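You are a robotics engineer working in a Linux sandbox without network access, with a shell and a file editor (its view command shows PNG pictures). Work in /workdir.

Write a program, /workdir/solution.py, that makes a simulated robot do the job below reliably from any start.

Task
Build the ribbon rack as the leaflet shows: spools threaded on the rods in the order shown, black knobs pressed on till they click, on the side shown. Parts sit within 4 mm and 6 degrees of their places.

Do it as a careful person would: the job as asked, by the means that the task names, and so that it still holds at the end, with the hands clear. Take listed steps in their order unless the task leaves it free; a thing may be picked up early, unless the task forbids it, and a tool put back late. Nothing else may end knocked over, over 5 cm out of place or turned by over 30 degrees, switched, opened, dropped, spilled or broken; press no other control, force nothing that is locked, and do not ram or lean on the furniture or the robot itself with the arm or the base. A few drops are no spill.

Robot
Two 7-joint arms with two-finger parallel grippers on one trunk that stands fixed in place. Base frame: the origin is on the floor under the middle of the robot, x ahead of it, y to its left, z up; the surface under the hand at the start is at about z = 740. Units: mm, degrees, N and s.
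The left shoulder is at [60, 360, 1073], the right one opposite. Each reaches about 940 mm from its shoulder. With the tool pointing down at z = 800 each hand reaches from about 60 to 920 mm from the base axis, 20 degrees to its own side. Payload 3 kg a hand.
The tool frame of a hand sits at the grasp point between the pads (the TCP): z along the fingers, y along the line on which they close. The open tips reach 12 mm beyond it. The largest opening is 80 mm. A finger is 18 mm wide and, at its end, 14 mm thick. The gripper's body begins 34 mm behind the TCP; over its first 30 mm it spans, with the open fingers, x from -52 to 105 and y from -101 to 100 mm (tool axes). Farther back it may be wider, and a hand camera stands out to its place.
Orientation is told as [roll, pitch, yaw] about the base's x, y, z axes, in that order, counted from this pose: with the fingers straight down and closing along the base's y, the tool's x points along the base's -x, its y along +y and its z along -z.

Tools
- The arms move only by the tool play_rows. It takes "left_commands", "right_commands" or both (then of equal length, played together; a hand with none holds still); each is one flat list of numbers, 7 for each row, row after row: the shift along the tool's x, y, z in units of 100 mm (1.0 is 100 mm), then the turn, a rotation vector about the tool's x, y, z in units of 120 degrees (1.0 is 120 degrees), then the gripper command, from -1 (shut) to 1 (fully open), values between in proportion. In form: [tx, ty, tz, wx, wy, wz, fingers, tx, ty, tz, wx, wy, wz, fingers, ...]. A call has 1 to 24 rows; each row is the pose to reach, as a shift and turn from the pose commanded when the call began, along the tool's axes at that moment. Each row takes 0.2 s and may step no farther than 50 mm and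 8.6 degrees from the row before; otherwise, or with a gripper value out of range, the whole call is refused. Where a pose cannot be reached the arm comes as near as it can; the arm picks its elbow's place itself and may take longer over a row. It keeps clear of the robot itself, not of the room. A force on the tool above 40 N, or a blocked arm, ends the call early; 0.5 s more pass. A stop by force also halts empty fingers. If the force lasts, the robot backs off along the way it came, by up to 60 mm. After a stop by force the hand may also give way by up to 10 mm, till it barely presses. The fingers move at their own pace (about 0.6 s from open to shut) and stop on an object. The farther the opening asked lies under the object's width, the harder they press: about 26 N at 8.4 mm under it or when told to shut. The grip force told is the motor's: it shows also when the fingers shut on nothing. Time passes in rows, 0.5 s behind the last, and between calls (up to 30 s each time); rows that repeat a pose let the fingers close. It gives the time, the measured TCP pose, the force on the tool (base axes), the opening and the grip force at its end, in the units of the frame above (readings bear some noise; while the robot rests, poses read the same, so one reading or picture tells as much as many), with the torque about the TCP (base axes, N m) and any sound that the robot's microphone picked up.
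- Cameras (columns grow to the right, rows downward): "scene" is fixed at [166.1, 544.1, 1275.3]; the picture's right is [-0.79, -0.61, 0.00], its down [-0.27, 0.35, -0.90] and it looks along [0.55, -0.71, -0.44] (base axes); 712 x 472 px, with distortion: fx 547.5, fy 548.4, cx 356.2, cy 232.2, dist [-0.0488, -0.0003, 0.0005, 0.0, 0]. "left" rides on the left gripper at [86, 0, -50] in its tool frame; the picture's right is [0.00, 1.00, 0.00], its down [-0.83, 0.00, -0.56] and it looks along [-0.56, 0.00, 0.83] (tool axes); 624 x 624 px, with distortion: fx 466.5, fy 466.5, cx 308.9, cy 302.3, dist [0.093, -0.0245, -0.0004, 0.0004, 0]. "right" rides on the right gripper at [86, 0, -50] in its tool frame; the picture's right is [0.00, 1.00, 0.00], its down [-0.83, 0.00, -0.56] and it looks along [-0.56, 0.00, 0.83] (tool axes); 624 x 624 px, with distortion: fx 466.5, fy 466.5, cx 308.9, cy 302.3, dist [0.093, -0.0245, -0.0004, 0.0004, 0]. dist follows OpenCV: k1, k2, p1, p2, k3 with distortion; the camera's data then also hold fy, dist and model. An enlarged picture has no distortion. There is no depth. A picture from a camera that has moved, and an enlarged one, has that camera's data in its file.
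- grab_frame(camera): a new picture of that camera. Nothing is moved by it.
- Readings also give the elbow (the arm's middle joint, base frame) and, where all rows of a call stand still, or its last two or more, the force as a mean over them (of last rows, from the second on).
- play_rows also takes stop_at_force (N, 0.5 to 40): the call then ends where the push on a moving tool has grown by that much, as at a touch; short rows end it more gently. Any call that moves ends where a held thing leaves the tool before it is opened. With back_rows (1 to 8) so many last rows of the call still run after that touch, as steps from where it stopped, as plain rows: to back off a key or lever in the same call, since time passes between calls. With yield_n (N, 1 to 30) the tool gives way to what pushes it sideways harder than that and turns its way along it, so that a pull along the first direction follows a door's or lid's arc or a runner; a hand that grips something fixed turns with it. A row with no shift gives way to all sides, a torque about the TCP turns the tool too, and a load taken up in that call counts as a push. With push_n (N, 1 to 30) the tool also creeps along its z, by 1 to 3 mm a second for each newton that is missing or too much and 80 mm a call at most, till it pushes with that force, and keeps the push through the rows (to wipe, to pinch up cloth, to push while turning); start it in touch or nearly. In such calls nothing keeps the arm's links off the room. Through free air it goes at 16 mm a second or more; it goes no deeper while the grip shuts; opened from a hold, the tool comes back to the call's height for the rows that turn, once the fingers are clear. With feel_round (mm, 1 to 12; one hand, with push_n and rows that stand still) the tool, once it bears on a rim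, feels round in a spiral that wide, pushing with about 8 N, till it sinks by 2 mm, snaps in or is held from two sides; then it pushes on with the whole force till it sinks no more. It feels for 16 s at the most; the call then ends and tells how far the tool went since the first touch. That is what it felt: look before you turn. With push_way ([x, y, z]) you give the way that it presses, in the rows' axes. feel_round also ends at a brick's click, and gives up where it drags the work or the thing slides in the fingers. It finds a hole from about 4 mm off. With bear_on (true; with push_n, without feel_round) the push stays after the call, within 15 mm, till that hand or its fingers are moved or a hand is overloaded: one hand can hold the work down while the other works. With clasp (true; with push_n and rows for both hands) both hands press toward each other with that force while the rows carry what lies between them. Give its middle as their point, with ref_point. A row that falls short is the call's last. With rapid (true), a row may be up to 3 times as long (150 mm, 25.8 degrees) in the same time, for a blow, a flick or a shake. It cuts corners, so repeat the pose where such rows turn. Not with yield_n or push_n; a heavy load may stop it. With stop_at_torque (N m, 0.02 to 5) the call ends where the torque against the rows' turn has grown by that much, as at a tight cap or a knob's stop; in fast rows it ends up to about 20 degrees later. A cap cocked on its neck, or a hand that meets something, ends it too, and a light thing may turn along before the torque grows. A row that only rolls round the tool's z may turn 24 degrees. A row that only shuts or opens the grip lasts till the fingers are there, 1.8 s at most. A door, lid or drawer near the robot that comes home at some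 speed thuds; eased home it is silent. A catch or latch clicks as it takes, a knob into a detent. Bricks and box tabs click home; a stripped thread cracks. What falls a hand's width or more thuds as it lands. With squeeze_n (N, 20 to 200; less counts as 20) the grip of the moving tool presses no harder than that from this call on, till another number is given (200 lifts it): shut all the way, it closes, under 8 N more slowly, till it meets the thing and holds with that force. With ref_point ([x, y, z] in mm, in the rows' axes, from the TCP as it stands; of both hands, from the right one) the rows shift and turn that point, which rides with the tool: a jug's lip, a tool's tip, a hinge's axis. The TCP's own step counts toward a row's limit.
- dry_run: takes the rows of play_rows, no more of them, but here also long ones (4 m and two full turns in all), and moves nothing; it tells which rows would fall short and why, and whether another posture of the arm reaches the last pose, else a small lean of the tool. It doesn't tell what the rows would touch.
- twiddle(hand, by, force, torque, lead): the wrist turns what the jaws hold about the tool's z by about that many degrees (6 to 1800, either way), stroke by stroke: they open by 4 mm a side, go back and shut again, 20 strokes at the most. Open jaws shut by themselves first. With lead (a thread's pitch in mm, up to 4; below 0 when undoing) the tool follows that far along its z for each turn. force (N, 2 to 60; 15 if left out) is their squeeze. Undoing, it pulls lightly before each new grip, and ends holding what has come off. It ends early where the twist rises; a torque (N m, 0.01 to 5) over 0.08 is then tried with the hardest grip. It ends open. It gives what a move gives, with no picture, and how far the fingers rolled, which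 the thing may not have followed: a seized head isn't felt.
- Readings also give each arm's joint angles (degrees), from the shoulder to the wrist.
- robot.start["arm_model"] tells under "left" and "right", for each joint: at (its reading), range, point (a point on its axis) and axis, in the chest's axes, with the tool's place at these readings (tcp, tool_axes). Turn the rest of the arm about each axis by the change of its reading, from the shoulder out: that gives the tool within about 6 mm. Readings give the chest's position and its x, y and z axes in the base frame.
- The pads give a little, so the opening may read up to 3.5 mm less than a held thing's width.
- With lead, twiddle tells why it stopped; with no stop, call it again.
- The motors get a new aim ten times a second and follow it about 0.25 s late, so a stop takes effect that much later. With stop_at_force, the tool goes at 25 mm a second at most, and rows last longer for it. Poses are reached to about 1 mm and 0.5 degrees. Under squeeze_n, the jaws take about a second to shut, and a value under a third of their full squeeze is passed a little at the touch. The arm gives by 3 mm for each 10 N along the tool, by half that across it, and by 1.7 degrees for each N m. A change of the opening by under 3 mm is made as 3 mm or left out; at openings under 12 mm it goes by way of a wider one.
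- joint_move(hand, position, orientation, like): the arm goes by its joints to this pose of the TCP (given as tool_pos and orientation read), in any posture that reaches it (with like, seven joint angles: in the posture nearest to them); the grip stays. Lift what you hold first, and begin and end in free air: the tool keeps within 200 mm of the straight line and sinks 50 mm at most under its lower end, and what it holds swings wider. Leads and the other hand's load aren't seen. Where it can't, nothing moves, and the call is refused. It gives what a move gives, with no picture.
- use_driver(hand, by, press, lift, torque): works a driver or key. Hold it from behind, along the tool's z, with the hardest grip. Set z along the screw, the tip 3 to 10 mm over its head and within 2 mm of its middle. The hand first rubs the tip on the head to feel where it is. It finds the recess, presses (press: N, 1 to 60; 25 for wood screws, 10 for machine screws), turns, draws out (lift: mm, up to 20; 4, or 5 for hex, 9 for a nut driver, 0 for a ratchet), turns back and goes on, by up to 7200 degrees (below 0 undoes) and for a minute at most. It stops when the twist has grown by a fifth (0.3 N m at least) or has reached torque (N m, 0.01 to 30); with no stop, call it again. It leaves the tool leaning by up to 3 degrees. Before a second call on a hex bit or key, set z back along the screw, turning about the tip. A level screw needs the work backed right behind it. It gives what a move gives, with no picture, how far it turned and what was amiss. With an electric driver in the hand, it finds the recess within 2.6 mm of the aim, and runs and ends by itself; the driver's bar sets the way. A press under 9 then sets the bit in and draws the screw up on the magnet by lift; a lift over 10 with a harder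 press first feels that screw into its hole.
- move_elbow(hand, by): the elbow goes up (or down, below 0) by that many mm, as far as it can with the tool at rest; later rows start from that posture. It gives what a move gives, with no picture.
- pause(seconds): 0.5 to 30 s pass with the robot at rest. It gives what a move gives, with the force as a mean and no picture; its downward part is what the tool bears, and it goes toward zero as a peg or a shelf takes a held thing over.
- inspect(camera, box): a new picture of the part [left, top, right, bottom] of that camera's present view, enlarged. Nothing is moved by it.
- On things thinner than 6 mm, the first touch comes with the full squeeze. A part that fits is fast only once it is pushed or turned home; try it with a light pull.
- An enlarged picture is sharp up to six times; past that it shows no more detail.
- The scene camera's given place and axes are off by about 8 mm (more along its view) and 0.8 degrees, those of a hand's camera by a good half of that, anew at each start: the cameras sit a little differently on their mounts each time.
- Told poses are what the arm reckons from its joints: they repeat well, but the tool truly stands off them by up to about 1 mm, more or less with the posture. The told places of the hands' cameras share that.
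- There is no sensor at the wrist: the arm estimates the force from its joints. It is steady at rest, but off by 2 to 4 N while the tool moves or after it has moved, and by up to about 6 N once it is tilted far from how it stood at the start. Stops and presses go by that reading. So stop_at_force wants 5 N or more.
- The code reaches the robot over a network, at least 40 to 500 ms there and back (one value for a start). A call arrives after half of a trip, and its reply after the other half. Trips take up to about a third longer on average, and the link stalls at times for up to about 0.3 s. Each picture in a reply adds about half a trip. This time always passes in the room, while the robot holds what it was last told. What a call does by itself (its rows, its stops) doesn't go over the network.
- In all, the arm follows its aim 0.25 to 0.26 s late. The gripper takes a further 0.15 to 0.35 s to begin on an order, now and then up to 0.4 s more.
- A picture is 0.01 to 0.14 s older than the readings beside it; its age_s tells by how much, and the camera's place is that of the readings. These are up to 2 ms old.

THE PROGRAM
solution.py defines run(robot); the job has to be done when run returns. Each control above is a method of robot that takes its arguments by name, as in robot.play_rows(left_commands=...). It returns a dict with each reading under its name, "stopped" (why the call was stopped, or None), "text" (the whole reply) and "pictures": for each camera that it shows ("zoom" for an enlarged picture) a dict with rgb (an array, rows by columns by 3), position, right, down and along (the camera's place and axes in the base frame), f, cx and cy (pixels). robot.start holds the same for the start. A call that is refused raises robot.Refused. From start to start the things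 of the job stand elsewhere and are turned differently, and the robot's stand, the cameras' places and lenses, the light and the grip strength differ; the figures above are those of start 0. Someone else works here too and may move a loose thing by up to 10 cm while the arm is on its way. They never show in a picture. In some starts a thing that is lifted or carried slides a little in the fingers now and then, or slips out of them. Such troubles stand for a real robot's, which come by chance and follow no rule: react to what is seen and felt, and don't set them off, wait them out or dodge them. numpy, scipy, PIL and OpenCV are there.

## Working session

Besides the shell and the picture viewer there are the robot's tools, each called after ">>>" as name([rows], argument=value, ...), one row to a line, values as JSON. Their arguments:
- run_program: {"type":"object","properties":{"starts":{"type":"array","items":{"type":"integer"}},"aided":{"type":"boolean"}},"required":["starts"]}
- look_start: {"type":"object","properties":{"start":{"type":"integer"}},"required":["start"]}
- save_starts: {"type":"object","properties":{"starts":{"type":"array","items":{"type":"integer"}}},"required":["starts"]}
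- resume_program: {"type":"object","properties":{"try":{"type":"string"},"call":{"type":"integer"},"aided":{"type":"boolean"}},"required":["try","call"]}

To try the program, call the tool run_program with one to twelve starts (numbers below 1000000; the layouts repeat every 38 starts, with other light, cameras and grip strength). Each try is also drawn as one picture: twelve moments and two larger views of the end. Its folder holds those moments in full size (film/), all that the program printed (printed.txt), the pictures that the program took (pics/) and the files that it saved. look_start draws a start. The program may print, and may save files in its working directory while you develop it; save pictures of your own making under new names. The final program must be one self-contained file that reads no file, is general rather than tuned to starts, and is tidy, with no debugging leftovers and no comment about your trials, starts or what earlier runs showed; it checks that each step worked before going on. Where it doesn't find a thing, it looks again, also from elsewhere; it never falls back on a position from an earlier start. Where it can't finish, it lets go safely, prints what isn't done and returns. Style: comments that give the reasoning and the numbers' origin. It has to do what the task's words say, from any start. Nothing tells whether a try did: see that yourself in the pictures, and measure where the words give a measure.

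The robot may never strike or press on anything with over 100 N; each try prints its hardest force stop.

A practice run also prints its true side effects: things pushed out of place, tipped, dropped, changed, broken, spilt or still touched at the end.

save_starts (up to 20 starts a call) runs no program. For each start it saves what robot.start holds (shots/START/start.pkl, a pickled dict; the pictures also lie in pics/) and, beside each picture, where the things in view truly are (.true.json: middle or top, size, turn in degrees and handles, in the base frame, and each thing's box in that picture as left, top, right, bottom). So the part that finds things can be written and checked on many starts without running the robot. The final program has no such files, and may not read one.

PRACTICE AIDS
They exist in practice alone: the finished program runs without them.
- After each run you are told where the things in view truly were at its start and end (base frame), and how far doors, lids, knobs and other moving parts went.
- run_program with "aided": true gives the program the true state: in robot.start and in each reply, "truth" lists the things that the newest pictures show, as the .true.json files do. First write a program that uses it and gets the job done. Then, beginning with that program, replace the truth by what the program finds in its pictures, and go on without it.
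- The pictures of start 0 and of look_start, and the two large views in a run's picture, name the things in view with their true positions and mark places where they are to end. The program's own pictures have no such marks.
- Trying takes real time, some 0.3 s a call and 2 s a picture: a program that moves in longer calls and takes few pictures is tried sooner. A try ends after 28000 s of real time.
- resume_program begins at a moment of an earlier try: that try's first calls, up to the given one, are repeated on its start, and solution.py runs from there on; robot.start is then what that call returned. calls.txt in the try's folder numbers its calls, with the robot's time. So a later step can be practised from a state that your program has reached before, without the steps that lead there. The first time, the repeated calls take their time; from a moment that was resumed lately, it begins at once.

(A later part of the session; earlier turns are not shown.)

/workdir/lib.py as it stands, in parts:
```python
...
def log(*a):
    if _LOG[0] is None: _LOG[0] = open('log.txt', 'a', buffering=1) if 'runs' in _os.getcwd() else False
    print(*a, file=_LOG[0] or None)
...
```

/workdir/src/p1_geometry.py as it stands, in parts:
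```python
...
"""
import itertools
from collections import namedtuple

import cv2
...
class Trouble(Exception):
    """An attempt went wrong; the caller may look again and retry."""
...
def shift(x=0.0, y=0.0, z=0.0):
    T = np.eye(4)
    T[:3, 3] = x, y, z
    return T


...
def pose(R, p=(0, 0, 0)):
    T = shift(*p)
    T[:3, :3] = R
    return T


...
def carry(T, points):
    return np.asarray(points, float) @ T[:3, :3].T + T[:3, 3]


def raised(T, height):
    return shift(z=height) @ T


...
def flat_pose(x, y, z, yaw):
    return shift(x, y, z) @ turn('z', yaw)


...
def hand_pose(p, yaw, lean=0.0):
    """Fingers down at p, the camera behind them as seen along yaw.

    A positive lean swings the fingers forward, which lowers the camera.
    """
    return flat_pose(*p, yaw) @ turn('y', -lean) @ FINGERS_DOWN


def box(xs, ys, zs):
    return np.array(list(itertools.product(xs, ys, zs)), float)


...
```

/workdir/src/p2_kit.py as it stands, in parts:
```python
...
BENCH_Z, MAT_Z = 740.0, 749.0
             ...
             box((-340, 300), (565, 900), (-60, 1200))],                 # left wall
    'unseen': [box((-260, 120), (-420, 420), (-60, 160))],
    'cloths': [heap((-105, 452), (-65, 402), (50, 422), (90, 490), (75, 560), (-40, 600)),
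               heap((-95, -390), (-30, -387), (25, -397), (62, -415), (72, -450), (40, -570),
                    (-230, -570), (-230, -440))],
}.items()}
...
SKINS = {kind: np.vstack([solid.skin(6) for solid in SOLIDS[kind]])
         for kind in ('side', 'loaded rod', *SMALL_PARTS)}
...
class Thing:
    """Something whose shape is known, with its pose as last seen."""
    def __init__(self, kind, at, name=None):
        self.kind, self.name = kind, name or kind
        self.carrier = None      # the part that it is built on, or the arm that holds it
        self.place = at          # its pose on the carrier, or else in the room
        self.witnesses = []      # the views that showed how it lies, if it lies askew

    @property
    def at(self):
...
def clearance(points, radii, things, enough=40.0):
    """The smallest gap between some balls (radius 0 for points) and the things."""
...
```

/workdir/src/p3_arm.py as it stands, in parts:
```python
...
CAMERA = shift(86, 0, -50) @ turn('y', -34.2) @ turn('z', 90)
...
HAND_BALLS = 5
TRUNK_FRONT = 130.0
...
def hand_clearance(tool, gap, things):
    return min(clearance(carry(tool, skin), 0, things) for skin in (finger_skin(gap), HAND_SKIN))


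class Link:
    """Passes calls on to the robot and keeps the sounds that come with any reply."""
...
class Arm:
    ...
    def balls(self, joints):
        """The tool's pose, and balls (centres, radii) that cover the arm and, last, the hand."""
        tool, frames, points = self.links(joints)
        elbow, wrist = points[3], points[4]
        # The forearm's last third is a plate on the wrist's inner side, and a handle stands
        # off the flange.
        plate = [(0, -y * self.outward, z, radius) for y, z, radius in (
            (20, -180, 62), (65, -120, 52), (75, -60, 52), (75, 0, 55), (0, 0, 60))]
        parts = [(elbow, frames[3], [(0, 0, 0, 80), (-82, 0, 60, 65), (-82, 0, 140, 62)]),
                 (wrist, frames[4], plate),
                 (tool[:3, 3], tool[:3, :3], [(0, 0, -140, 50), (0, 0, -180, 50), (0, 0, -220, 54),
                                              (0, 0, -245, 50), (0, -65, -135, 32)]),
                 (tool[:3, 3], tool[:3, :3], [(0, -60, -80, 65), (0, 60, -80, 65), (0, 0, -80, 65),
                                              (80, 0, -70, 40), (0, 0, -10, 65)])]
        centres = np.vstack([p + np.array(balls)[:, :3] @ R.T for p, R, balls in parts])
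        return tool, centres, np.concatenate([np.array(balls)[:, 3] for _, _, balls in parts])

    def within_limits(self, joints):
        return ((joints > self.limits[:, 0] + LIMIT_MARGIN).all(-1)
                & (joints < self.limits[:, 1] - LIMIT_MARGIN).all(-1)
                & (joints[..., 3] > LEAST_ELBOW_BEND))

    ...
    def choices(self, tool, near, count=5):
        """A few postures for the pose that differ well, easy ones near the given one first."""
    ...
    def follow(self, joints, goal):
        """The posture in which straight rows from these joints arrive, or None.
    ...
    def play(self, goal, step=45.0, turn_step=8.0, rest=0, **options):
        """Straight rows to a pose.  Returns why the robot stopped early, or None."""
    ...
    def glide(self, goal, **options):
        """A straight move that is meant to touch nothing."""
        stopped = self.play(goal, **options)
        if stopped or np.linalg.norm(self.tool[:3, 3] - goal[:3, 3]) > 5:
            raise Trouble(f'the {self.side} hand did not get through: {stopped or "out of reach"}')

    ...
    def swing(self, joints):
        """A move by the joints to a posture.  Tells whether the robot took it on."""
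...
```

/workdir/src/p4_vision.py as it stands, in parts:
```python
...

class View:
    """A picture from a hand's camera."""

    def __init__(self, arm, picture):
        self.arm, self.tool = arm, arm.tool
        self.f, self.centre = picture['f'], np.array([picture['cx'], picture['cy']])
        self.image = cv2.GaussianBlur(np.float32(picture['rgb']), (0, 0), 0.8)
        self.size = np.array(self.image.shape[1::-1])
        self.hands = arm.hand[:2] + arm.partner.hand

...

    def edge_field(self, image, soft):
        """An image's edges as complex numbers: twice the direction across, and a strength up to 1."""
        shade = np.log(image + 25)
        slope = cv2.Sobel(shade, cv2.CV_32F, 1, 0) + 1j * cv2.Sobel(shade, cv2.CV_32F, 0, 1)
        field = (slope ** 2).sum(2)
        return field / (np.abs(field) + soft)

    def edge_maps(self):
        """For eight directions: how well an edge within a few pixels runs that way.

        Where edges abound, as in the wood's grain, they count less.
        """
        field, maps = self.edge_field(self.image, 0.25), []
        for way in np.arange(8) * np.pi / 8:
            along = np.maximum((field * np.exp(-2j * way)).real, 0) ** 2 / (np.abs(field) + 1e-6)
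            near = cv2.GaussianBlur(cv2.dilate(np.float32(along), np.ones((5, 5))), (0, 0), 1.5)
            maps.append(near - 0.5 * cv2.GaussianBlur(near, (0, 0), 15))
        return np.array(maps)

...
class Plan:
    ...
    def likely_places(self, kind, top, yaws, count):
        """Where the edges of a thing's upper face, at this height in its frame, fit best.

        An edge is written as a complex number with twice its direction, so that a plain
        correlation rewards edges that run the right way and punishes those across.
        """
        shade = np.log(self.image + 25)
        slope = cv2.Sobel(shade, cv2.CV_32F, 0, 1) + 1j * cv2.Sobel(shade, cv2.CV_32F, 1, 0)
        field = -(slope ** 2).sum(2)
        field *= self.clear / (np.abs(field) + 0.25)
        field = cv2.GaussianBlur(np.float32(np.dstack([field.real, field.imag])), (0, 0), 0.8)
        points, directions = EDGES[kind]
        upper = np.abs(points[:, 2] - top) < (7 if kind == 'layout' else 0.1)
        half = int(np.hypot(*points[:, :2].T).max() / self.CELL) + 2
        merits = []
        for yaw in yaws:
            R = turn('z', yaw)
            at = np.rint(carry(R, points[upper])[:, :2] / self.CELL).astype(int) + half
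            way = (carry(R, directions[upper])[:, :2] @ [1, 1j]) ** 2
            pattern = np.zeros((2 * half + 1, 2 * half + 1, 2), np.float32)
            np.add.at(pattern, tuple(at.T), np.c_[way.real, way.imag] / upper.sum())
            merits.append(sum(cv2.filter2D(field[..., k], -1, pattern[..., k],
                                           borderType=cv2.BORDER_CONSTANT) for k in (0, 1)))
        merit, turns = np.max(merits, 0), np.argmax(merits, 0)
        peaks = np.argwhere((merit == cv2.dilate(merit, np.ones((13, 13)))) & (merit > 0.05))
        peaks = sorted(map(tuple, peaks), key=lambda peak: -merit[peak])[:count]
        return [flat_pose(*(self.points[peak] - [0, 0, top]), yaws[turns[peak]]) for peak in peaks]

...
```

```bash
cd /workdir && cat src/p8*.py src/dev.py
```

```text
# --------------------------------------------------------------------------
# The leaflet's steps
# --------------------------------------------------------------------------

# How far the rack may stand from where it was last seen, after being worked on.
NUDGED = (1.5, 1.5, 0.4, 0.1, 0.1, 0.5)
# The arms reach all of the rack only with the base's front edge drawn up to the rods' holders,
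# which begin at -156 on the mat.
WORKING_EDGE = -152.0
FIRM = 32.0         # N; push fits take up to 25, and the force reading errs by some


class Builder(Handling):
    def height_left(self, arm, at):
        """How far the held part is above this pose."""
        return (arm.tool @ arm.in_hand)[2, 3] - at[2, 3]

    def sight_rack(self, arm):
        """See the held part and the rack in one picture, so that the arm's errors cancel."""
        view = arm.look()
        self.check_hold(arm, view)
        self.see_rack(view)

    def see_rack(self, view):
        base = self.base
        base.at = flat_pose(*base.at[:2, 3], MAT_Z, heading(base.at[:3, 0]))
        if not any(self.confirm(base, view, spread) is not False for spread in (NUDGED, None)):
            before = base.at
            self.look_for_base(view)
            if np.abs(untwist(inv(before) @ base.at)).max() > 3:
                raise Trouble('the base has been moved')

    def inspect_fit(self, part, place, arm):
        """Look at the rack from aslant; the part counts as built in if it lies at its place."""
        ahead = heading(self.base.at[:3, 0])
        turns = (50, -50, 25, -25, 90, -90) if part.kind == 'side' else (0, 25, -25, 50, -50, 90)
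        view = self.view_of(part.middle, 230, [ahead + a for a in turns], arm)
        self.see_rack(view)
        if not any(self.confirm(part, view, (size, size, size, size / 2, size / 2, size / 2))
                   for size in (2, 6)):
            self.lose(part)
            raise Trouble(f'the {part.name} is not where it was put')
        wanted = Thing(part.kind, self.base.at @ place)
        miss = np.linalg.norm(part.middle - wanted.middle)
        slant = max(angle_between(part.at[:3, k], wanted.at[:3, k])
                    for k in ((2,) if part.kind == 'loaded rod' else (0, 2)))
        log('FIT', part.name, round(miss, 1), round(slant, 1), untwist(inv(wanted.at) @ part.at).round(1), truth_of(arm, part.name[-3:]))  #DBG
        if miss > 3.2 or slant > 4.5:      # the task allows 4 mm and 6 degrees
            raise Trouble(f'the {part.name} has not gone home')
        part.join(self.base, inv(self.base.at) @ part.at)

    # ---- steps 1 and 2

    def working_pose(self):
        """The base squared to the mat, the way it lies; it looks the same from both ends."""
        yaw = 90 * round(heading((inv(self.mat.at) @ self.base.at)[:3, 0]) / 90)
        return self.mat.at @ flat_pose(WORKING_EDGE + (87 if yaw % 180 else 102), 0, 0, yaw)

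    def clear_working_place(self):
        """Move away what lies where the base is to go, or so near that no finger would fit."""
        swept = [Thing('base', blend(self.base.at, self.working_pose(), k / 2)) for k in range(3)]
        for part in [part for part in self.parts if part.kind in KIT and not part.carrier]:
            skin = carry(part.at, SKINS[part.kind])
            if part in self.parts and clearance(skin, 0, swept) < 22:
                self.move_aside(part, keep_out=swept)

    def fit_side(self, y):
        """A slot is only 1 mm longer than a side, so set one corner in first and then level it."""
        place = shift(0, y, SLOT_FLOOR)
        arm = self.fetch('side', self.base.at @ place, 50)
        side = arm.held
        self.bring(arm, [(0, self.base.at @ place)], 50)
        self.sight_rack(arm)

        def tipped(x, z, angle, across=0):
            corner = self.base.at @ place @ shift(x - 90, across, z)
            return corner @ turn('y', -angle) @ shift(x=90)

        # The side's foot is tapered and forgives 2.3 mm across the slot.
        for attempt, across in enumerate((0, 0, 0, 3, -3)):
            self.hold_at(arm, tipped(3.5, 22, 3.5), step=20, stop_at_force=TOUCH)
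            self.sight_rack(arm)
            if attempt in (1, 2):
                self.watch(arm)
            for way in ((3.5, 18, 3.5), (3.5, 8.5, 3.5), (-2, 8.5, 3.5), (-2, 8, 0), (0, -6, 0)):
                if self.hold_at(arm, tipped(*way, across), step=2, stop_at_force=TOUCH):
                    break
            left = self.height_left(arm, self.base.at @ place)
            log('SIDE left', across, way, round(left, 1))  #DBG
            if left < 5:      # on the slot's rim it would stand 14 high
                break
            arm.glide(raised(arm.tool, 24 - left), step=10)
        else:
            raise Trouble('the side does not go into its slot')
        self.slide_base(arm)
        self.let_go(arm)
        self.inspect_fit(side, place, arm)

    def slide_base(self, arm):
        """The side in its slot serves as a handle to bring the base to the working place."""
        goal, held = self.working_pose(), inv(self.base.at) @ arm.tool
        if np.abs(untwist(inv(self.base.at) @ goal) * (1, 1, 0, 0, 0, 2)).max() > 4:
            stopped = arm.play(raised(goal @ held, 1), step=4, turn_step=1.5, rest=1,
                               stop_at_force=20)
            log('SLIDE', stopped, untwist(inv(goal) @ arm.tool @ inv(held)).round(1))  #DBG
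            self.base.at = arm.tool @ inv(held)

    # ---- step 3

    def across_sides(self, place):
        """Move a place that spans the rack to suit the sides, which have play in their slots."""
        x, _, z = place[:3, 3]
        ends = [carry(side.place, (x, 0, z - SLOT_FLOOR)) for side in self.named('side')]
        right, left = sorted(ends, key=lambda end: end[1])
        middle = (left + right) / 2
        return flat_pose(*middle[:2], 0, heading(left - right) - 90) @ shift(x=-x) @ place

    def fit_rail(self, which):
        x, z = RAIL_PLACES[which]
        seat = self.base.at @ shift(x, 0, z) @ turn('z', 90)
        arm = self.fetch('rail', seat, 35)
        rail, place = arm.held, inv(self.base.at) @ self.bring(arm, [(0, seat)], 35)
        self.sight_rack(arm)
        # The bevels forgive 1.5 mm either way, so steps of 2 miss nothing.
        for attempt, offset in enumerate([(0, 0), (0, 0), (0, 2), (0, -2), (2, 0), (-2, 0)]):
            if attempt < 2:
                self.hold_at(arm, raised(self.base.at @ place, 19), step=15, stop_at_force=TOUCH)
                self.sight_rack(arm)
            if attempt == 1:
                self.watch(arm)
            seat = self.base.at @ shift(*offset) @ self.across_sides(place)
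            if not self.hold_at(arm, raised(seat, 12), step=10, stop_at_force=TOUCH):
                self.hold_at(arm, raised(seat, -8), step=2, stop_at_force=TOUCH)
            left = self.height_left(arm, seat)
            log('RAIL left', offset, round(left, 1))  #DBG
            if left < 2.5:      # caught on an edge it would stand 6 to 8 high
                break
            arm.glide(raised(arm.tool, 10), step=10)
        else:      # left alone it may yet drop in, or else it shows what is amiss
            self.hold_at(arm, self.base.at @ self.across_sides(place), step=2, stop_at_force=TOUCH)
        self.let_go(arm)
        self.inspect_fit(rail, place, arm)

    # ---- steps 4 and 5

    def lower_onto(self, arm, rod, place, above, below):
        """Lower the held part from above the rod's tip to just under its place on the rod."""
        for count, offset in enumerate([(0, 0), (0, 0), (2.5, 0), (-2.5, 0), (0, 2.5), (0, -2.5)]):
            if count < 2:
                view = arm.look()
                self.check_hold(arm, view)
                self.confirm(rod, view, (1.5, 1.5, 0.7, 0.4, 0.4, 0.01))
            goal = rod.at @ shift(*offset) @ place
            self.hold_at(arm, raised(goal, above), step=20)
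            self.hold_at(arm, raised(goal, -below), step=3, stop_at_force=7)
            left = self.height_left(arm, goal)
            log('ONTO', arm.held.name, offset, round(left, 1))  #DBG
            if left < 5:
                return
            arm.glide(raised(arm.tool, above + 10 - left), step=15)
        raise Trouble(f'the {arm.held.name} does not go on the rod')

    def see_on_rod(self, part, rod, place, arm):
        """Check that a part which was let go has come to lie at this place on the rod."""
        part.at, spread = rod.at @ place, (1.2, 1.2, 2, 1, 1, 0.01)
        if not (self.confirm(part, arm.look(), spread) or self.confirm(
                part, self.view_of(part.middle, 200, (0, 40, -40), arm), spread)):
            self.lose(part)
            raise Trouble(f'the {part.name} is not on the rod')
        part.join(rod, place)

    def thread(self, colour, rod, count):
        """Slide a spool down the rod as far as the palm allows, and let it drop from there."""
        rests = KNOB_LENGTH + SPOOL_HEIGHT * (count + 0.5)
        low = max(ROD_LENGTH - 32, rests + 1)
        clear = ROD_LENGTH + 15 - low
        arm = self.fetch(colour, rod.at @ shift(z=low), clear + 40)
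        spool = arm.held
        place = inv(rod.at) @ self.bring(arm, [(0, rod.at @ shift(z=low))], clear + 40)
        self.lower_onto(arm, rod, place, clear, 0)
        self.let_go(arm)
        self.see_on_rod(spool, rod, shift(z=rests), arm)

    def set_knob(self, rod):
        """The socket slides freely over the rod's last 11 mm, but for the very last one."""
        top = rod.at @ shift(z=LOADED_LENGTH) @ turn('x', 180)
        arm = self.fetch('knob', top, 35)
        knob, place = arm.held, inv(rod.at) @ self.bring(arm, [(0, top)], 35)
        self.robot.heard.clear()
        self.lower_onto(arm, rod, place, 15, 2)
        self.let_go(arm)
        self.see_on_rod(knob, rod, place, arm)

    def press_knob(self, rod):
        """Push with the shut fingertips, since a knob slides in the grip from about 18 N on."""
        top = carry(rod.at, (0, 0, LOADED_LENGTH))
        poses = [hand_pose(top + (0, 0, 12 + CLOSE), yaw) for yaw in (0, 30, -30, 60, -60)]
        for arm in sorted(self.arms, key=lambda arm: np.linalg.norm(arm.tool[:3, 3] - top)):
            if not self.has_clicked() and self.go_to(arm, poses):
                arm.set_fingers(0)
                above = arm.aim
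                arm.glide(above @ shift(z=CLOSE - 4), step=20, stop_at_force=TOUCH)
                # The arm gives by 3 mm for each 10 N.
                arm.play(above @ shift(z=CLOSE + 14), step=1, stop_at_force=FIRM)
                log('PRESS', arm.tool[2, 3] - 12 - top[2], arm.force, self.robot.heard)  #DBG
                arm.glide(above, step=20)
                break
        if not self.has_clicked():
            raise Trouble('the knob has not clicked')
        # From here on rod, spools and knob are one part.
        for part in [part for part in self.parts if part.carrier is rod]:
            self.parts.remove(part)
            self.built_in[part.kind] += 1
        rod.kind = rod.name = 'loaded rod'

    def has_clicked(self):
        return any(word in sound for sound in self.robot.heard for word in ('snap', 'click'))

    def lay_rod(self, which):
        """The knob goes to the rack's right, which is its -y."""
        x, z = ROD_PLACES[which]
        notches = self.base.at @ shift(x, LOADED_LENGTH / 2, z) @ turn('x', 90)
        arm = self.fetch('loaded rod', notches, 75)
        rod, place = arm.held, inv(self.base.at) @ self.bring(arm, [(0, notches)], 75)
        # Straight from above, the lower rod's spools would pass the upper's by 4 mm only.
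        for forward, height in ((6, 45), (1.5, 23), (0, -4)):
            self.sight_rack(arm)
            way = shift(-forward * (which == 'lower'), 0, height)
            stopped = self.hold_at(arm, self.base.at @ way @ self.across_sides(place),
                                   step=8 if height > 0 else 3, stop_at_force=7)
            log('ROD left', round(self.height_left(arm, self.base.at @ place), 1), stopped)  #DBG
            if stopped:
                break
        if self.height_left(arm, self.base.at @ place) > 9:
            raise Trouble('the rod has not found its notches')
        self.let_go(arm)
        self.inspect_fit(rod, place, arm)

    # ---- the whole job

    def steps(self):
        """The steps in the leaflet's order, as (what it is, method, arguments)."""
        yield 'clearing the base', self.clear_working_place, ()
        # If the base lies crosswise, its right slot is the nearer one.
        for name, y in (('right', -SLOT_Y), ('left', SLOT_Y)):
            yield f'the {name} side', self.fit_side, (y,)
        for which in ('rear', 'front'):
            yield f'the {which} rail', self.fit_rail, (which,)
        for (which, colours), rod in zip(SPOOL_ORDER.items(), self.rods):
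            for count, colour in enumerate(colours):
                yield f'the {colour} spool', self.thread, (colour, rod, count)
            yield f'setting the {which} knob on', self.set_knob, (rod,)
            yield f'pressing the {which} knob home', self.press_knob, (rod,)
            yield f'laying the {which} rod in', self.lay_rod, (which,)

    def finish(self):
        """Put down whatever is still held, and take both hands away from the work."""
        self.recover(lay_down=True)
        for arm in self.arms:
            self.park(arm)


def run(robot):
    builder = Builder(robot)
    left_to_do = ['the whole rack']
    try:
        builder.persist(builder.first_look)
        steps = list(builder.steps())
        left_to_do = [name for name, _, _ in steps]
        for _, step, arguments in steps:
            builder.persist(step, *arguments)
            left_to_do.pop(0)
            checkpoint(builder, len(steps) - len(left_to_do))  #DBG
    except Trouble:
        print('Not done:', ', '.join(left_to_do) + '.')
    try:
        builder.persist(builder.finish)
    except Trouble:
        print('Not done: taking the hands away.')
import pickle as _pk, os as _os, time as _time
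np.set_printoptions(precision=2, suppress=True, linewidth=200)
_LOG = [None]
def log(*a):
    if _LOG[0] is None: _LOG[0] = open('log.txt', 'a', buffering=1) if 'runs' in _os.getcwd() else False
    print(*a, file=_LOG[0] or None)
def extras(r):
    ex = {k: v for k, v in r.items() if not k.startswith(('left_', 'right_', 'chest', 'left joints', 'right joints')) and k not in ('t', 'text', 'truth', 'pictures') and v is not None and not k.startswith('stopped in')}
    if 'stopped' in ex: ex['stopped'] = ex['stopped'][:110]
    return ex or ''

def draw(view, matches, scale=1, crop=False):
    from PIL import Image, ImageDraw
    im = np.clip(view.image, 0, 255); im = (im / 255) ** 0.75 * 255
    im = Image.fromarray(im.astype(np.uint8)); im = im.resize((im.width * scale, im.height * scale), Image.BICUBIC); d = ImageDraw.Draw(im)
    allp = []
    for e in matches:
        if not len(e.points): continue
        ok = (e.weights > 0.5) & (np.abs(e.misses) < 1.5)
        for p, g in zip((e.pixels + 0.5) * scale, ok):
            d.rectangle([p[0] - .7, p[1] - .7, p[0] + .7, p[1] + .7], fill=(0, 255, 0) if g else (255, 0, 255))
        p = (e.pixels.mean(0) + .5) * scale; allp.append(e.pixels * scale)
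        d.text(tuple(p), f'{e.thing.name[:6]} {e.support:.2f}', fill=(255, 255, 0), stroke_width=1, stroke_fill=(0, 0, 0), font_size=13)
    if crop and allp:
        P = np.vstack(allp); c = (P.min(0) + P.max(0)) / 2; h = (P.max(0) - P.min(0)).max() / 2 + 20
        im = im.crop((int(c[0] - h), int(c[1] - h), int(c[0] + h), int(c[1] + h)))
    return im

_N = [0]
def save_view(arm, reply):
    _N[0] += 1; _TRUTH[0] = reply.get('truth')
    c = dict(reply['pictures']['zoom']); c['rgb'] = cv2.imencode('.png', np.asarray(c['rgb']))[1]
    c.update(tool=arm.tool, gap=arm.gap, side=arm.side, mount=arm.mount.copy(), truth=reply.get('truth'), call=_PRE[0] + getattr(arm.robot.robot, '_n', 0) - 1,
             reading={k: v for k, v in reply.items() if k not in ('pictures', 'truth')}, held=arm.held and (arm.held.kind, arm.held.name, arm.in_hand))
    _pk.dump(c, open(f'v{_N[0]:03d}.pkl', 'wb'))
    d = untwist(arm.tool @ inv(arm.aim)); log(f'  view v{_N[0]:03d} call', c['call'], 'seen-aim', (arm.tool[:3, 3] - arm.aim[:3, 3]).round(2), d[3:].round(2))
class FakeArm:
    def __init__(s, side): s.mount = np.zeros(6); s.side = side; s.held = None
def load_view(f, arms=None):
    c = _pk.load(open(f, 'rb')); c['rgb'] = cv2.imdecode(c['rgb'], 1)
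    arm = FakeArm(c['side']) if arms is None else arms.setdefault(c['side'], FakeArm(c['side']))
    if arms is None: arm.mount = c['mount']
    arm.tool, arm.gap = c['tool'], c['gap']
    v = View(arm, c); v.raw = c
    return v

_PRE = [0]
def checkpoint(w, name):
    link = w.robot; n = w.ncalls = _PRE[0] + link.robot._n - 1
    w.robot = None
    for a in w.arms: a.robot = None; a.reading = {k: v for k, v in a.reading.items() if k != 'pictures'}
    _pk.dump(_plain(w), open(f'state_{name}.pkl', 'wb'))
    w.robot = link
    for a in w.arms: a.robot = link
    log('CHECKPOINT', name, 'call', n, 't', max(a.reading['t'] for a in w.arms), 'clock', round(_time.time() - _T0))
_T0 = _time.time()
def _plain(w):
    import io
    class P(_pk.Pickler):
        def persistent_id(s, o):
            return o.__name__ if isinstance(o, type) and o.__name__ in globals() and o.__module__ == __name__ else None
    b = io.BytesIO(); P(b).dump(w.__dict__); return b.getvalue()
def restore(cls, robot, path, pre=None):
    import io
    class U(_pk.Unpickler):
        def persistent_load(s, n): return globals()[n]
    w = cls.__new__(cls); w.__dict__.update(U(io.BytesIO(_pk.load(open(path, 'rb')))).load()); w.robot = robot = robot and Link(robot)
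    _PRE[0] = pre or getattr(w, 'ncalls', 0)
    for a in w.arms:
        a.robot = robot
        if not hasattr(a, 'aim'): a.aim = a.tool
    return w
_TRUTH = [None]
def truth_of(arm, word):
    return [(t['name'][-9:], t['centre'], t['yaw'], t['tilt']) for t in _TRUTH[0] or [] if any(x in t['name'] for x in word.split())]
def go_on(robot, path, first, last=99, pre=None):
    w = restore(Builder, robot, path, pre)
    for k, (name, step, args) in enumerate(w.steps(), 1):
        if first < k <= last:
            w.persist(step, *args); checkpoint(w, k)
    return w
```

```bash
cd /workdir && cat build.py off.py f3.py plot.py why.py lg.sh vs.py; ls runs; cat tab.py
```

```text
import sys,glob,re
mode=sys.argv[1] if len(sys.argv)>1 else 'dev'
src=''.join(open(f).read() for f in sorted(glob.glob('/workdir/src/p*.py')))
dev=src+'\n'+open('/workdir/src/dev.py').read()
open('/workdir/lib.py','w').write(dev)
if mode=='final':
    out=''.join(l for l in src.splitlines(True) if not l.rstrip().endswith('#DBG')).rstrip()+'\n'
elif mode=='lib': sys.exit()
else: out=dev+''.join('\n'+open(f).read() for f in sys.argv[2:])
open('/workdir/solution.py','w').write(out)
import json,pickle
from lib import *
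class Fake:
    def __init__(s,st): s.start=st; s._n=0; s.Refused=ValueError
def truths(s):
    th={}
    for c in ['scene','left','right']:
        for t in json.load(open(f'/workdir/shots/{s}/pics/000_{c}.true.json'))['things']:
            th[(t['name'],tuple(t['centre']))]=t
    return list(th.values())
def make(s):
    st=pickle.load(open(f'/workdir/shots/{s}/start.pkl','rb')); st.setdefault('stopped',None)
    w=Builder(Fake(st)); th=truths(s)
    sides=sorted([t for t in th if 'side' in t['name']],key=lambda t:-t['centre'][1])
    a,b=(np.array(t['centre']) for t in sides)
    M=flat_pose(*((a+b)/2)[:2],MAT_Z,heading(a-b)-90)
    w.mat=Thing('mat',M)
    w.furniture=([w.mat]+[Thing(k,M) for k in ('bench','room','cloths')]+[Thing('stand',M@shift(y=y)) for y in STANDS]+[Thing('holder',M@shift(x,y)) for x,y in HOLDERS])
    w.parts=([Thing('side',M@shift(y=y)) for y in STANDS]+[Thing('rod',M@shift(x,y)) for x,y in HOLDERS])
    for t in th:
        c=t['centre']
        if 'base' in t['name']:
            yaw=wrap(t['yaw']+90+45,180)-45
            yaw=yaw-180 if yaw>45 else yaw
            w.base=Thing('base',flat_pose(c[0],c[1],MAT_Z,yaw)); w.parts.append(w.base); w.rods=w.of_kind('rod'); w.true_yaw=t['yaw']
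        if 'rail' in t['name']: w.parts.append(Thing('rail',flat_pose(c[0],c[1],c[2]-10,t['yaw'])))
        if 'spool' in t['name']: w.parts.append(Thing('spool',shift(*c),t['name'].split()[1]))
    for arm in w.arms:
        arm.parked=arm.posture_over(M[1,3]+420*arm.outward)
        arm.reading=dict(arm.reading); arm.reading[arm.side+'_joint angles']=arm.parked.tolist()
    return w
if __name__=='__main__':
    for s in range(38):
        w=make(s); M=w.mat.at; B=inv(M)@w.base.at
        print(s,'M',M[:2,3].round(),round(heading(M[:3,0])),'base',B[:2,3].round(),round(heading(B[:3,0])),w.true_yaw,'rails',[((inv(M)@r.at)[:2,3].round().astype(int).tolist(),round(heading((inv(M)@r.at)[:3,0]))) for r in w.of_kind('rail')])
import sys,time,off
from lib import *
import lib
lib.log=lambda *a:None
for s in map(int,sys.argv[1:]):
    w=off.make(s); M=w.mat.at; out=[]; t0=time.process_time()
    def do(name,place,rise,on,pl=None):
        t=time.process_time()
        cs=sorted((w.best_grip(p,[(0,place)],rise) for p in (w.loose(name) if name!='side' else [min(w.loose(name),key=lambda q:np.linalg.norm(q.middle-place[:3,3]))])),key=lambda c:c.cost)
        if not cs: return
        c=cs[0]; (c.cost>4 or name in('side','rail')) and out.append(f'{name[:3]} {c.cost:.1f}{c.arm.side[0] if c.arm else ""}'+(f'({time.process_time()-t:.0f}s)' if time.process_time()-t>4 else ''))
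        c.part.join(on,inv(on.at)@(place if pl is None else pl)); return c
    do('side',w.base.at@shift(0,-SLOT_Y,4),50,w.base)
    w.base.at=w.working_pose(); B=w.base.at
    do('side',B@shift(0,SLOT_Y,4),50,w.base)
    for k in('rear','front'):
        x,z=RAIL_PLACES[k]; do('rail',B@shift(x,0,z)@turn('z',90),35,w.base)
    for (k,cols),rod in zip(SPOOL_ORDER.items(),w.rods):
        for i,c in enumerate(cols):
            rests=42+20*i; low=max(114,rests+1)
            do(c,rod.at@shift(z=low),161-low+40,rod,rod.at@shift(z=rests))
        w.parts=[p for p in w.parts if p.carrier is not rod]; rod.kind=rod.name='loaded rod'
        x,z=ROD_PLACES[k]; c=do('loaded rod',B@shift(x,83.5,z)@turn('x',90),75,w.base)
    print(s,' '.join(out),f'{time.process_time()-t0:.0f}s',flush=True)
from lib import *
from PIL import Image,ImageDraw
def top(w,extra=(),scale=1.2,hl=()):
    im=Image.new('RGB',(int(900*scale),int(480*scale)),'white'); d=ImageDraw.Draw(im); B=inv(w.mat.at)
    def px(P): P=carry(B,P); return np.c_[(450-P[:,1])*scale,(170-P[:,0])*scale]
    for t in [w.mat]+[t for t in w.furniture if t.kind in('stand','holder','cloths')]+w.parts+list(extra):
        for s in t.solids:
            p=px(carry(t.at,s.corners)); h=p[ConvexHull(p).vertices]
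            d.polygon([tuple(x) for x in h],outline='red' if t in hl or t in extra else 'black')
        if t in w.parts: d.text(tuple(px(t.middle[None])[0]-[10,5]),t.name[:5],fill='blue')
    d.line([(0,(170-102)*scale),(im.width,(170-102)*scale)],fill='gray'); d.line([(0,(170+285)*scale),(im.width,(170+285)*scale)],fill='gray')
    return im
def grid(ims,cols,out='v/a.png'):
    W,H=ims[0].size; S=Image.new('RGB',(W*cols,H*((len(ims)+cols-1)//cols)),'white')
    for i,im in enumerate(ims): S.paste(im,(W*(i%cols),H*(i//cols)))
    S.save(out)
from lib import *
import collections
def why(w,part,top=6,grips=None,poses=None):
    rows=[]
    for g in grips or GRIPS[part.kind]:
        for at in poses or likenesses(part.kind,part.at):
            tool=at@g.tool; things=w.things(part)
            if tool[2,2]>0.3: continue
            ends=tool@shift(z=-HOVER),raised(tool,LIFT)
            gaps=sorted((round(min(hand_clearance(T,g.opening,[t]) for T in (tool,blend(tool,ends[0],.4),blend(tool,ends[1],.5),*ends)),1),t.name) for t in things+[Thing(part.kind,at,'self')] if t.name!='self')
            gaps=[x for x in gaps if not(x[1] in GROUND and x[0]>1.2)]
            rows.append((gaps[0][0],gaps[:2],g,at))
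    rows.sort(key=lambda r:-r[0])
    for gap,gs,g,at in rows[:top]:
        tool=at@g.tool
        print('  ',[(float(a),b) for a,b in gs],'open',g.opening,'cost',round(g.cost,1),'z',tool[:3,2].round(2),'y',tool[:3,1].round(2),'ik',[len(a.postures(tool)) for a in w.arms],'st',[bool(w.station(a,part,at,g,LIFT)) for a in w.arms])
#!/bin/bash
# lg.sh NNN [from] [to]
grep -vE "ratio|rows|swing (left|right)|fingers|  view|confirm (red|teal|blue|white|yellow|purple|pink|green|orange|black)|spot" runs/$1*/log.txt | sed -E 's/ +/ /g; s/support/s/; s/share/sh/' | cut -c1-${W:-150} | sed -n "${2:-1},${3:-200}p"
import sys,glob
from lib import *
from sheet import sheet
cols,size=int(sys.argv[1]),int(sys.argv[2]); fs=sys.argv[3:]
sheet([load_view(f).raw['rgb'] for f in fs],'v/a.png',cols,size,[f[-22:-4] for f in fs])
003_start12
004_start2
005_start2
006_start2
007_start2
008_start0
009_start2
010_start2
011_start2
012_start2
013_start2
014_start2
015_start2
016_start2
017_start2
018_start2
019_start2
020_start2
021_start2
022_start2
023_start0
023_start1
024_start0
024_start2
024_start3
024_start5
024_start6
024_start7
import json,pickle,collections
import numpy as np
allt=collections.defaultdict(list)
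for s in range(40):
    th={}
    for c in ['scene','left','right']:
        for t in json.load(open(f'shots/{s}/pics/000_{c}.true.json'))['things']:
            th[(t['name'],tuple(t['centre']))]=t
    st=pickle.load(open(f'shots/{s}/start.pkl','rb'))
    print(s,'L',st['left_tool_pos'],st['left_orientation'],'R',st['right_tool_pos'],st['right_orientation'],len(th), 'chest',st['chest position'])
    for k,t in th.items():
        allt[t['name']].append((s,t['centre'],t['yaw'],t['tilt'],t['size']))
for n,l in allt.items():
    print(n,len(l),l[0][4])
    print('   ',' '.join(f"{s}:({c[0]:.0f},{c[1]:.0f},{c[2]:.0f}|{y:.0f}"+(f"|T{t})" if t else ')') for s,c,y,t,z in l))
```

View /workdir/start0/pics/000_scene.png

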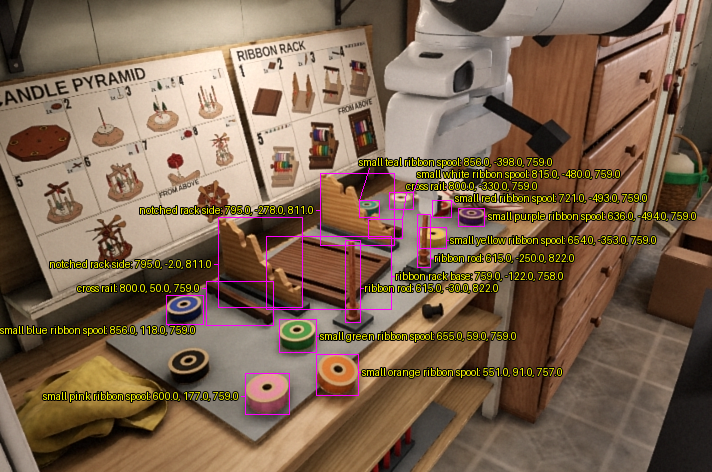

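```bash
cd /workdir && for r in runs/023_start1 runs/024_start*; do echo == $r; grep -nE "TROUBLE" $r/log.txt | cut -c1-140; done; echo; for r in runs/023_start1 runs/024_start*; do grep -B9 -E "TROUBLE.*slipped" $r/log.txt | grep -E "rows|swing|TROUBLE|pick" | cut -c1-150 | sed -E 's/ +/ /g' | tail -n 14; done
```

```text
== runs/023_start1
324:TROUBLE the side has slipped out of the right hand
337:TROUBLE the side is not where it was
347:TROUBLE the side is not where it was
357:TROUBLE the side is not where it was
367:TROUBLE the side is not where it was
377:TROUBLE the side is not where it was
== runs/024_start0
730:TROUBLE the knob does not go on the rod
764:TROUBLE the knob does not go on the rod
836:TROUBLE the loaded rod has slipped out of the right hand
844:TROUBLE the loaded rod is not where it was
850:TROUBLE the loaded rod is not where it was
856:TROUBLE the loaded rod is not where it was
862:TROUBLE the loaded rod is not where it was
868:TROUBLE the loaded rod is not where it was
== runs/024_start2
480:TROUBLE the blue does not lie as it seemed to
702:TROUBLE as it lies in the fingers, the loaded rod cannot reach its place
703:TROUBLE as it lies in the fingers, the loaded rod cannot reach its place
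734:TROUBLE as it lies in the fingers, the loaded rod cannot reach its place
735:TROUBLE as it lies in the fingers, the loaded rod cannot reach its place
766:TROUBLE the right arm was stopped: stopped (right hand): the force on the tool passed its limit at 46 N (the readings are from after the
768:TROUBLE the right arm was stopped: stopped (right hand): the force on the tool passed its limit at 47 N (the readings are from after the
769:TROUBLE no free way for the right arm
770:TROUBLE no free way for the right arm
771:TROUBLE no free way for the right arm
772:TROUBLE no free way for the right arm
773:TROUBLE no free way for the right arm
774:TROUBLE no free way for the right arm
== runs/024_start3
399:TROUBLE the side does not go into its slot
458:TROUBLE the side does not go into its slot
657:TROUBLE no grip takes the rail to its place
660:TROUBLE no grip takes the rail to its place
663:TROUBLE no grip takes the rail to its place
666:TROUBLE no grip takes the rail to its place
669:TROUBLE no grip takes the rail to its place
672:TROUBLE no grip takes the rail to its place
== runs/024_start5
335:TROUBLE the knob is not where it was
868:TROUBLE the yellow has slipped out of the right hand
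1040:TROUBLE no grip takes the knob to its place
1043:TROUBLE no grip takes the knob to its place
1046:TROUBLE no grip takes the knob to its place
1049:TROUBLE no grip takes the knob to its place
1052:TROUBLE no grip takes the knob to its place
1055:TROUBLE no grip takes the knob to its place
== runs/024_start6
643:TROUBLE the white has slipped out of the right hand
785:TROUBLE no white is to be seen
926:TROUBLE no white is to be seen
1503:TROUBLE the teal has slipped out of the right hand
1607:TROUBLE no grip takes the knob to its place
1610:TROUBLE no grip takes the knob to its place
1613:TROUBLE no grip takes the knob to its place
1616:TROUBLE no grip takes the knob to its place
1619:TROUBLE no grip takes the knob to its place
1622:TROUBLE no grip takes the knob to its place
== runs/024_start7
767:TROUBLE as it lies in the fingers, the loaded rod cannot reach its place
768:TROUBLE as it lies in the fingers, the loaded rod cannot reach its place
794:TROUBLE as it lies in the fingers, the loaded rod cannot reach its place
795:TROUBLE as it lies in the fingers, the loaded rod cannot reach its place
843:TROUBLE the loaded rod has not gone home
880:TROUBLE the loaded rod has not gone home

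 rows right [ 771.1 -167.6 882.6] err [-0.1 -0.1 -0.3 0.3 0. -0. ] F [ 0.5 0.7 -2.1] gap 34.6 [15 46 0 78 0 56 15] {'stop_at_force': 10.0} 
 rows right [ 770. -167.4 843.2] err [ 0. -0.1 -0.3 0. -0.1 0.1] F [ 1.1 0.3 -3.3] gap 34.6 [15 49 1 78 0 53 15] {'stop_at_force': 10.0} 
 rows right [ 769.7 -167.6 878.2] err [ 0.2 -0.2 0.1 -0.1 -0. 0. ] F [ 1.8 0.6 -3.2] gap 11.3 [15 46 1 79 0 56 15] 
 swing right [747.2 -94.1 898.1] err [-1.3 -0.7 -0.9 0.3 -0. -0.1] gap 0.0 [21 44 1 79 -2 56 22] dq 0.7 t 83.8 {'stopped': 'stopped (right hand): 
TROUBLE the side has slipped out of the right hand
 rows right [643. -56.6 941.7] err [-0. -0.2 -0.3 0.1 -0. -0. ] F [-0.4 1.3 1.8] gap 38.1 [ 4 46 15 77 36 90 -128] {'stop_at_force'
 rows right [619. -33.2 918.6] err [-0.3 -0. 0.2 -0. 0.3 0.1] F [-1.6 2.6 3.5] gap 38.1 [ 7 45 14 83 39 85 -130] {'stop_at_force'
 rows right [618.7 -33.7 954. ] err [-0.4 0.4 0.1 -0.1 0.1 0.1] F [-0.8 1. 0.9] gap 22.8 [ 6 42 15 82 39 87 -129] 
 swing right [ 717.8 -133.6 924.8] err [ 74.4 -59.3 52.2 27.3 -27.8 -91.4] gap 0.0 [ 31 34 -14 93 9 53 9] dq 60.3 t 632.5 {'stopped': 'stop
TROUBLE the loaded rod has slipped out of the right hand
 rows right [ 634.1 -317. 803.3] err [-0.4 -0.4 0.2 -0. 0. 0. ] F [ 1.7 0.2 -3.2] gap 73.7 [ 2 30 2 121 -2 29 6] {'stop_at_force': 10
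 rows right [ 633.7 -316.6 764. ] err [ 0. 0.1 -0.5 0. 0.1 -0.3] F [ 2.1 2. -2.4] gap 73.7 [ 2 35 2 120 -2 25 7] {'stop_at_force': 10
 rows right [ 633.2 -316.6 799.2] err [ 0.4 -0. -0.2 0. 0. 0. ] F [ 2.4 0.8 -3.8] gap 44.9 [ 2 30 2 121 -2 29 8] {'stopped': 'stoppe
TROUBLE the yellow has slipped out of the right hand
 rows right [ 764.3 -330.1 763.5] err [-0. -0.1 -0. 0.1 0.1 0. ] F [-1.9 -0.6 -0.5] gap 73.4 [ 2 52 1 86 -1 42 -15] {'stop_at_force': 10
 rows right [ 764.3 -330.2 798.5] err [ 0. -0. -0.1 0. 0. 0. ] F [-0.4 -0.6 -0.1] gap 54.5 [ 2 48 1 88 -1 44 -15] 
 swing right [ 754.8 -226.9 855.3] err [ -76.8 -126.9 82.6 -0.8 0.4 -18.3] gap 15.1 [11 43 0 88 1 49 5] dq 31.5 t 451.7 {'stopped': 'stop
TROUBLE the white has slipped out of the right hand
 rows right [ 589.1 -313.5 763.5] err [-0.3 0.2 -0. -0. 0.3 0.1] F [-2.1 0.3 2.6] gap 74.2 [ 27 33 -19 128 27 23 15] {'stop_at_force': 10
 rows right [ 588.9 -313.4 798.9] err [ 0.1 0. -0.2 0.1 -0. 0. ] F [-3.1 1.1 0.7] gap 56.0 [ 30 28 -22 129 24 26 17] 
 swing right [ 592.9 -274. 828.4] err [ 56.7 -67. 93.6 1.3 -1. 55.6] gap 2.0 [ 28 24 -18 128 18 31 5] dq 40.2 t 999.1 {'stopped': 'stop
TROUBLE the teal has slipped out of the right hand
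```

```bash
cd /workdir && cat > src/p5_ways.py <<'EOF'
# --------------------------------------------------------------------------
# Ways through the room
# --------------------------------------------------------------------------

# Roughly how far the hand travels per degree of each joint.
JOINT_LEVERS = np.array([14, 14, 10, 10, 6, 6, 3])
TRAVEL_GAP = 18.0      # the gap kept on the way, where the way's ends have that much


def camera_pose(target, distance, yaw, slant):
    """The tool's pose that has the camera look at the target, slant degrees off straight down."""
    T = hand_pose((0, 0, 0), yaw, slant - 34.2)
    return shift(*(target - carry(T @ CAMERA, (0, 0, distance)))) @ T


def is_free(spare, start, goal):
    """Is there room to spare all along the way on which the joints turn evenly?"""
    length, done = np.abs(goal - start) @ JOINT_LEVERS, 0.0
    while done < length:
        room = spare(start + (goal - start) * done / length)
        if room < 0:
            return False
        done += room + 10
    return True


def shortest_way(stops, passable):
    """The way from stop 0 to stop 1, or None.  Only stretches that it would use are checked."""
    lengths = np.abs(np.array(stops)[:, None] - stops) @ JOINT_LEVERS + 150
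    while True:
        before = dijkstra(lengths, indices=1, return_predecessors=True)[1]
        if before[0] < 0:
            return None
        way = [0]
        while way[-1] != 1:
            way.append(before[way[-1]])
        blocked = next((ends for ends in zip(way, way[1:]) if not passable(*sorted(ends))), None)
        if blocked is None:
            return [stops[i] for i in way[1:]]
        lengths[blocked] = lengths[blocked[::-1]] = np.inf


class Ways:
    """Knows what stands where, and takes the arms past it."""

    def __init__(self, robot):
        self.robot = Link(robot)
        self.arms = left, right = Arm(self.robot, 'left'), Arm(self.robot, 'right')
        left.partner, right.partner = right, left
        self.parts = []
        # Till the mat is seen, keep clear of the room wherever the robot may stand in it.
        self.furniture = [Thing(kind, flat_pose(725, y, MAT_Z, 0))
                          for y in (-150, 70) for kind in ('room', 'unseen')]
        self.bad_ground = []      # where a part that fell would be hard to get back
        self.lane = []            # points that lead between those places
        self.random = np.random.default_rng(0)

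    def things(self, *but):
        """All that stands or lies in the room."""
        return [thing for thing in self.furniture + self.parts
                if thing not in but and thing.carrier not in self.arms]

    def obstacles(self, arm):
        other = arm.partner
        return self.things() + other.hand + ([other.held] if other.held else [])

    def arm_gap(self, arm, joints, things, other_joints):
        """The arm's gap to the things, to the trunk and to the other arm in that posture."""
        centres, radii = arm.balls(joints)
        its_centres, its_radii = arm.partner.balls(other_joints)
        between = np.linalg.norm(centres[:, None] - its_centres, axis=2)
        between -= radii[:, None] + its_radii
        links, hand = slice(0, -HAND_BALLS), slice(-HAND_BALLS, None)
        between[hand, hand] = np.inf      # balls are too coarse for two hands that meet
        return min(clearance(centres[links], radii[links], things), between.min(),
                   (centres[hand, 0] - radii[hand]).min() - TRUNK_FRONT)

    def gap_at(self, arm, joints, things):
        """The gap around the arm, its hand and what that holds."""
        tool = arm.links(joints)[0]
        gap = min(self.arm_gap(arm, joints, things, arm.partner.joints),
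                  hand_clearance(tool, arm.gap, things))
        if arm.held:
            gap = min(gap, clearance(carry(tool @ arm.held.place, SKINS[arm.held.kind]), 0, things))
        return gap

    def route(self, arm, goal, zones, rounds):
        """Postures that lead to the goal without the hand passing over the zones, or None.

        It tries the direct way, then ways over the top, then some rounds of random detours.
        """
        things, start = self.obstacles(arm), arm.joints

        def gaps(joints):
            tcp = arm.links(joints)[0][None, :3, 3]
            return np.array([self.gap_at(arm, joints, things)]
                            + [clearance(tcp, 0, [zone], 100) for zone in zones])

        least = np.minimum([TRAVEL_GAP] + [0] * len(zones), np.minimum(gaps(start), gaps(goal)) - 3)

        def spare(joints):
            return (gaps(joints) - least).min()

        def lifts(joints):
            tool, high = arm.links(joints)[0], max(arm.links(q)[0][2, 3] for q in (start, goal))
            poses = [shift(-back, 0, up) @ tool
                     for back, up in ((0, 60), (30, 130), (60, 200), (120, 120), (140, 250))]
            poses += [pose(tool[:3, :3], (*point[:2], high + up))
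                      for point in (self.lane if zones else ()) for up in (0, 45)]
            return [q for q in (arm.follow(joints, T) for T in poses) if q is not None]

        if is_free(spare, start, goal):
            return [goal]
        stops, more = [start, goal], lifts(start) + lifts(goal) + lifts((start + goal) / 2)
        passable = functools.cache(lambda i, j: is_free(spare, stops[i], stops[j]))
        for _ in range(rounds + 1):
            stops += [q for q in more if arm.within_limits(q) and spare(q) > 0]
            way = shortest_way(stops, passable)
            if way:
                return way
            mixes = self.random.dirichlet([1, 1, 1], 12) @ [start, goal, arm.parked]
            more = mixes + self.random.normal(0, 12, mixes.shape)
        return None

    def travel(self, arm, goal):
        """Take the arm to a posture; with a part in the hand, over good ground if that can be."""
        way = (arm.held and self.route(arm, goal, self.bad_ground, 0)
               or self.route(arm, goal, [], 8))
        if not way:
            raise Trouble(f'no free way for the {arm.side} arm')
        for stop in way:
            start = arm.joints
            # In short stretches joint_move has no cause to leave the way that was checked.
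            count = int(np.abs(stop - start) @ JOINT_LEVERS / 1500) + 1
            for k in range(1, count + 1):
                joints = start + (stop - start) * k / count
                if np.abs(joints - arm.joints).max() > 0.5 and not arm.swing(joints):
                    self.creep(arm, joints)

    def creep(self, arm, goal):
        """Trace a way by straight rows; joint_move refuses some ends near the edge of reach."""
        start, things = arm.joints, self.obstacles(arm)
        count = int(np.abs(goal - start) @ JOINT_LEVERS / 250) + 1
        for k in range(1, count + 1):
            tool = arm.links(start + (goal - start) * k / count)[0]
            joints = arm.follow(arm.joints, tool)
            if joints is None or self.gap_at(arm, joints, things) < 2:
                raise Trouble(f'the {arm.side} arm finds no way on')
            arm.glide(tool, step=25)

    def get_clear(self, arm):
        """Draw the hand back, or lift what it holds, if it is close to something."""
        things = self.obstacles(arm)
        best, way = min(self.gap_at(arm, arm.joints, things), 12), None
        for length in (15, 30, 50, 75):
            lifted, drawn = raised(arm.tool, length), arm.tool @ shift(z=-length)
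            for goal in [lifted] if arm.held else [drawn, lifted]:
                joints = arm.follow(arm.joints, goal)
                gap = -np.inf if joints is None else min(self.gap_at(arm, joints, things), 12)
                if gap > best:
                    best, way = gap, goal
        if way is not None:
            arm.play(way, step=15, stop_at_force=20)

    def free_posture(self, arm, tool):
        """A posture for this pose that touches nothing and is near the present one, or None."""
        things = self.obstacles(arm)
        for joints in arm.choices(tool, arm.joints):
            if self.gap_at(arm, joints, things) > 10:
                return joints
        return None

    def go_to(self, arm, poses):
        """Go to the first of these poses that can be reached.  Tells whether there was one."""
        if not arm.partner.held:
            self.park(arm.partner)
        for tool in poses:
            joints = self.free_posture(arm, tool)
            if joints is not None:
                self.travel(arm, joints)
                return True
        return False

    def park(self, arm):
        if np.abs(arm.joints - arm.parked).max() > 10:
            self.travel(arm, arm.parked)


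EOF
python - <<'EOF'
import re
def sub(f,a,b,n=1):
    s=open(f).read(); assert s.count(a)>=1,(f,a); open(f,'w').write(s.replace(a,b) if n==0 else s.replace(a,b,n))
sub('src/p1_geometry.py','import itertools\nfrom collections import namedtuple\n','import functools\nimport itertools\nfrom collections import namedtuple\nfrom dataclasses import dataclass, replace\n')
sub('src/p3_arm.py','''"""The tool's pose, and balls (centres, radii) that cover the arm and, last, the hand."""''','''"""Balls (centres, radii) that cover the arm and, last, the hand."""''')
sub('src/p3_arm.py','return tool, centres, np.concatenate','return centres, np.concatenate')
sub('src/p2_kit.py',"""    'unseen': [box((-260, 120), (-420, 420), (-60, 160))],
""","""    'unseen': [box((-260, 120), (-420, 420), (-60, 160))],
    'over the rack': [box((-125, 125), (-105, 105), (-900, 900))],
    'before the mat': [box((-900, -225), (-900, 900), (-900, 900))],
""")
sub('src/p2_kit.py',"""        self.witnesses = []      # the views that showed how it lies, if it lies askew
""","""        self.witnesses = []      # the views that showed how it lies, if it lies askew
        self.haunts = []         # the poses that it was taken from or is bound for
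""")
sub('src/p4_vision.py',"""        shade = np.log(self.image + 25)
        slope = cv2.Sobel(shade, cv2.CV_32F, 0, 1) + 1j * cv2.Sobel(shade, cv2.CV_32F, 1, 0)
        field = -(slope ** 2).sum(2)
        field *= self.clear / (np.abs(field) + 0.25)
""","""        field = edge_field(self.image).conj() * self.clear      # a plan's x counts rows
""")
sub('src/p4_vision.py','''    def edge_field(self, image, soft):
        """An image's edges as complex numbers: twice the direction across, and a strength up to 1."""
        shade = np.log(image + 25)
        slope = cv2.Sobel(shade, cv2.CV_32F, 1, 0) + 1j * cv2.Sobel(shade, cv2.CV_32F, 0, 1)
        field = (slope ** 2).sum(2)
        return field / (np.abs(field) + soft)

''','')
sub('src/p4_vision.py','field, maps = self.edge_field(self.image, 0.25), []','field, maps = edge_field(self.image), []')
sub('src/p4_vision.py','''class View:
''','''def edge_field(image):
    """An image's edges as complex numbers: twice the direction across, and a strength up to 1."""
    shade = np.log(image + 25)
    slope = cv2.Sobel(shade, cv2.CV_32F, 1, 0) + 1j * cv2.Sobel(shade, cv2.CV_32F, 0, 1)
    field = (slope ** 2).sum(2)
    return field / (np.abs(field) + 0.25)


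class View:
''')
EOF
python -c "
import numpy as np
a,b=0.3,0.7  # d/dcol, d/drow
print(-(b+1j*a)**2, np.conj((a+1j*b)**2))"
```

```text
(-0.3999999999999999-0.42j) (-0.3999999999999999-0.42j)
```

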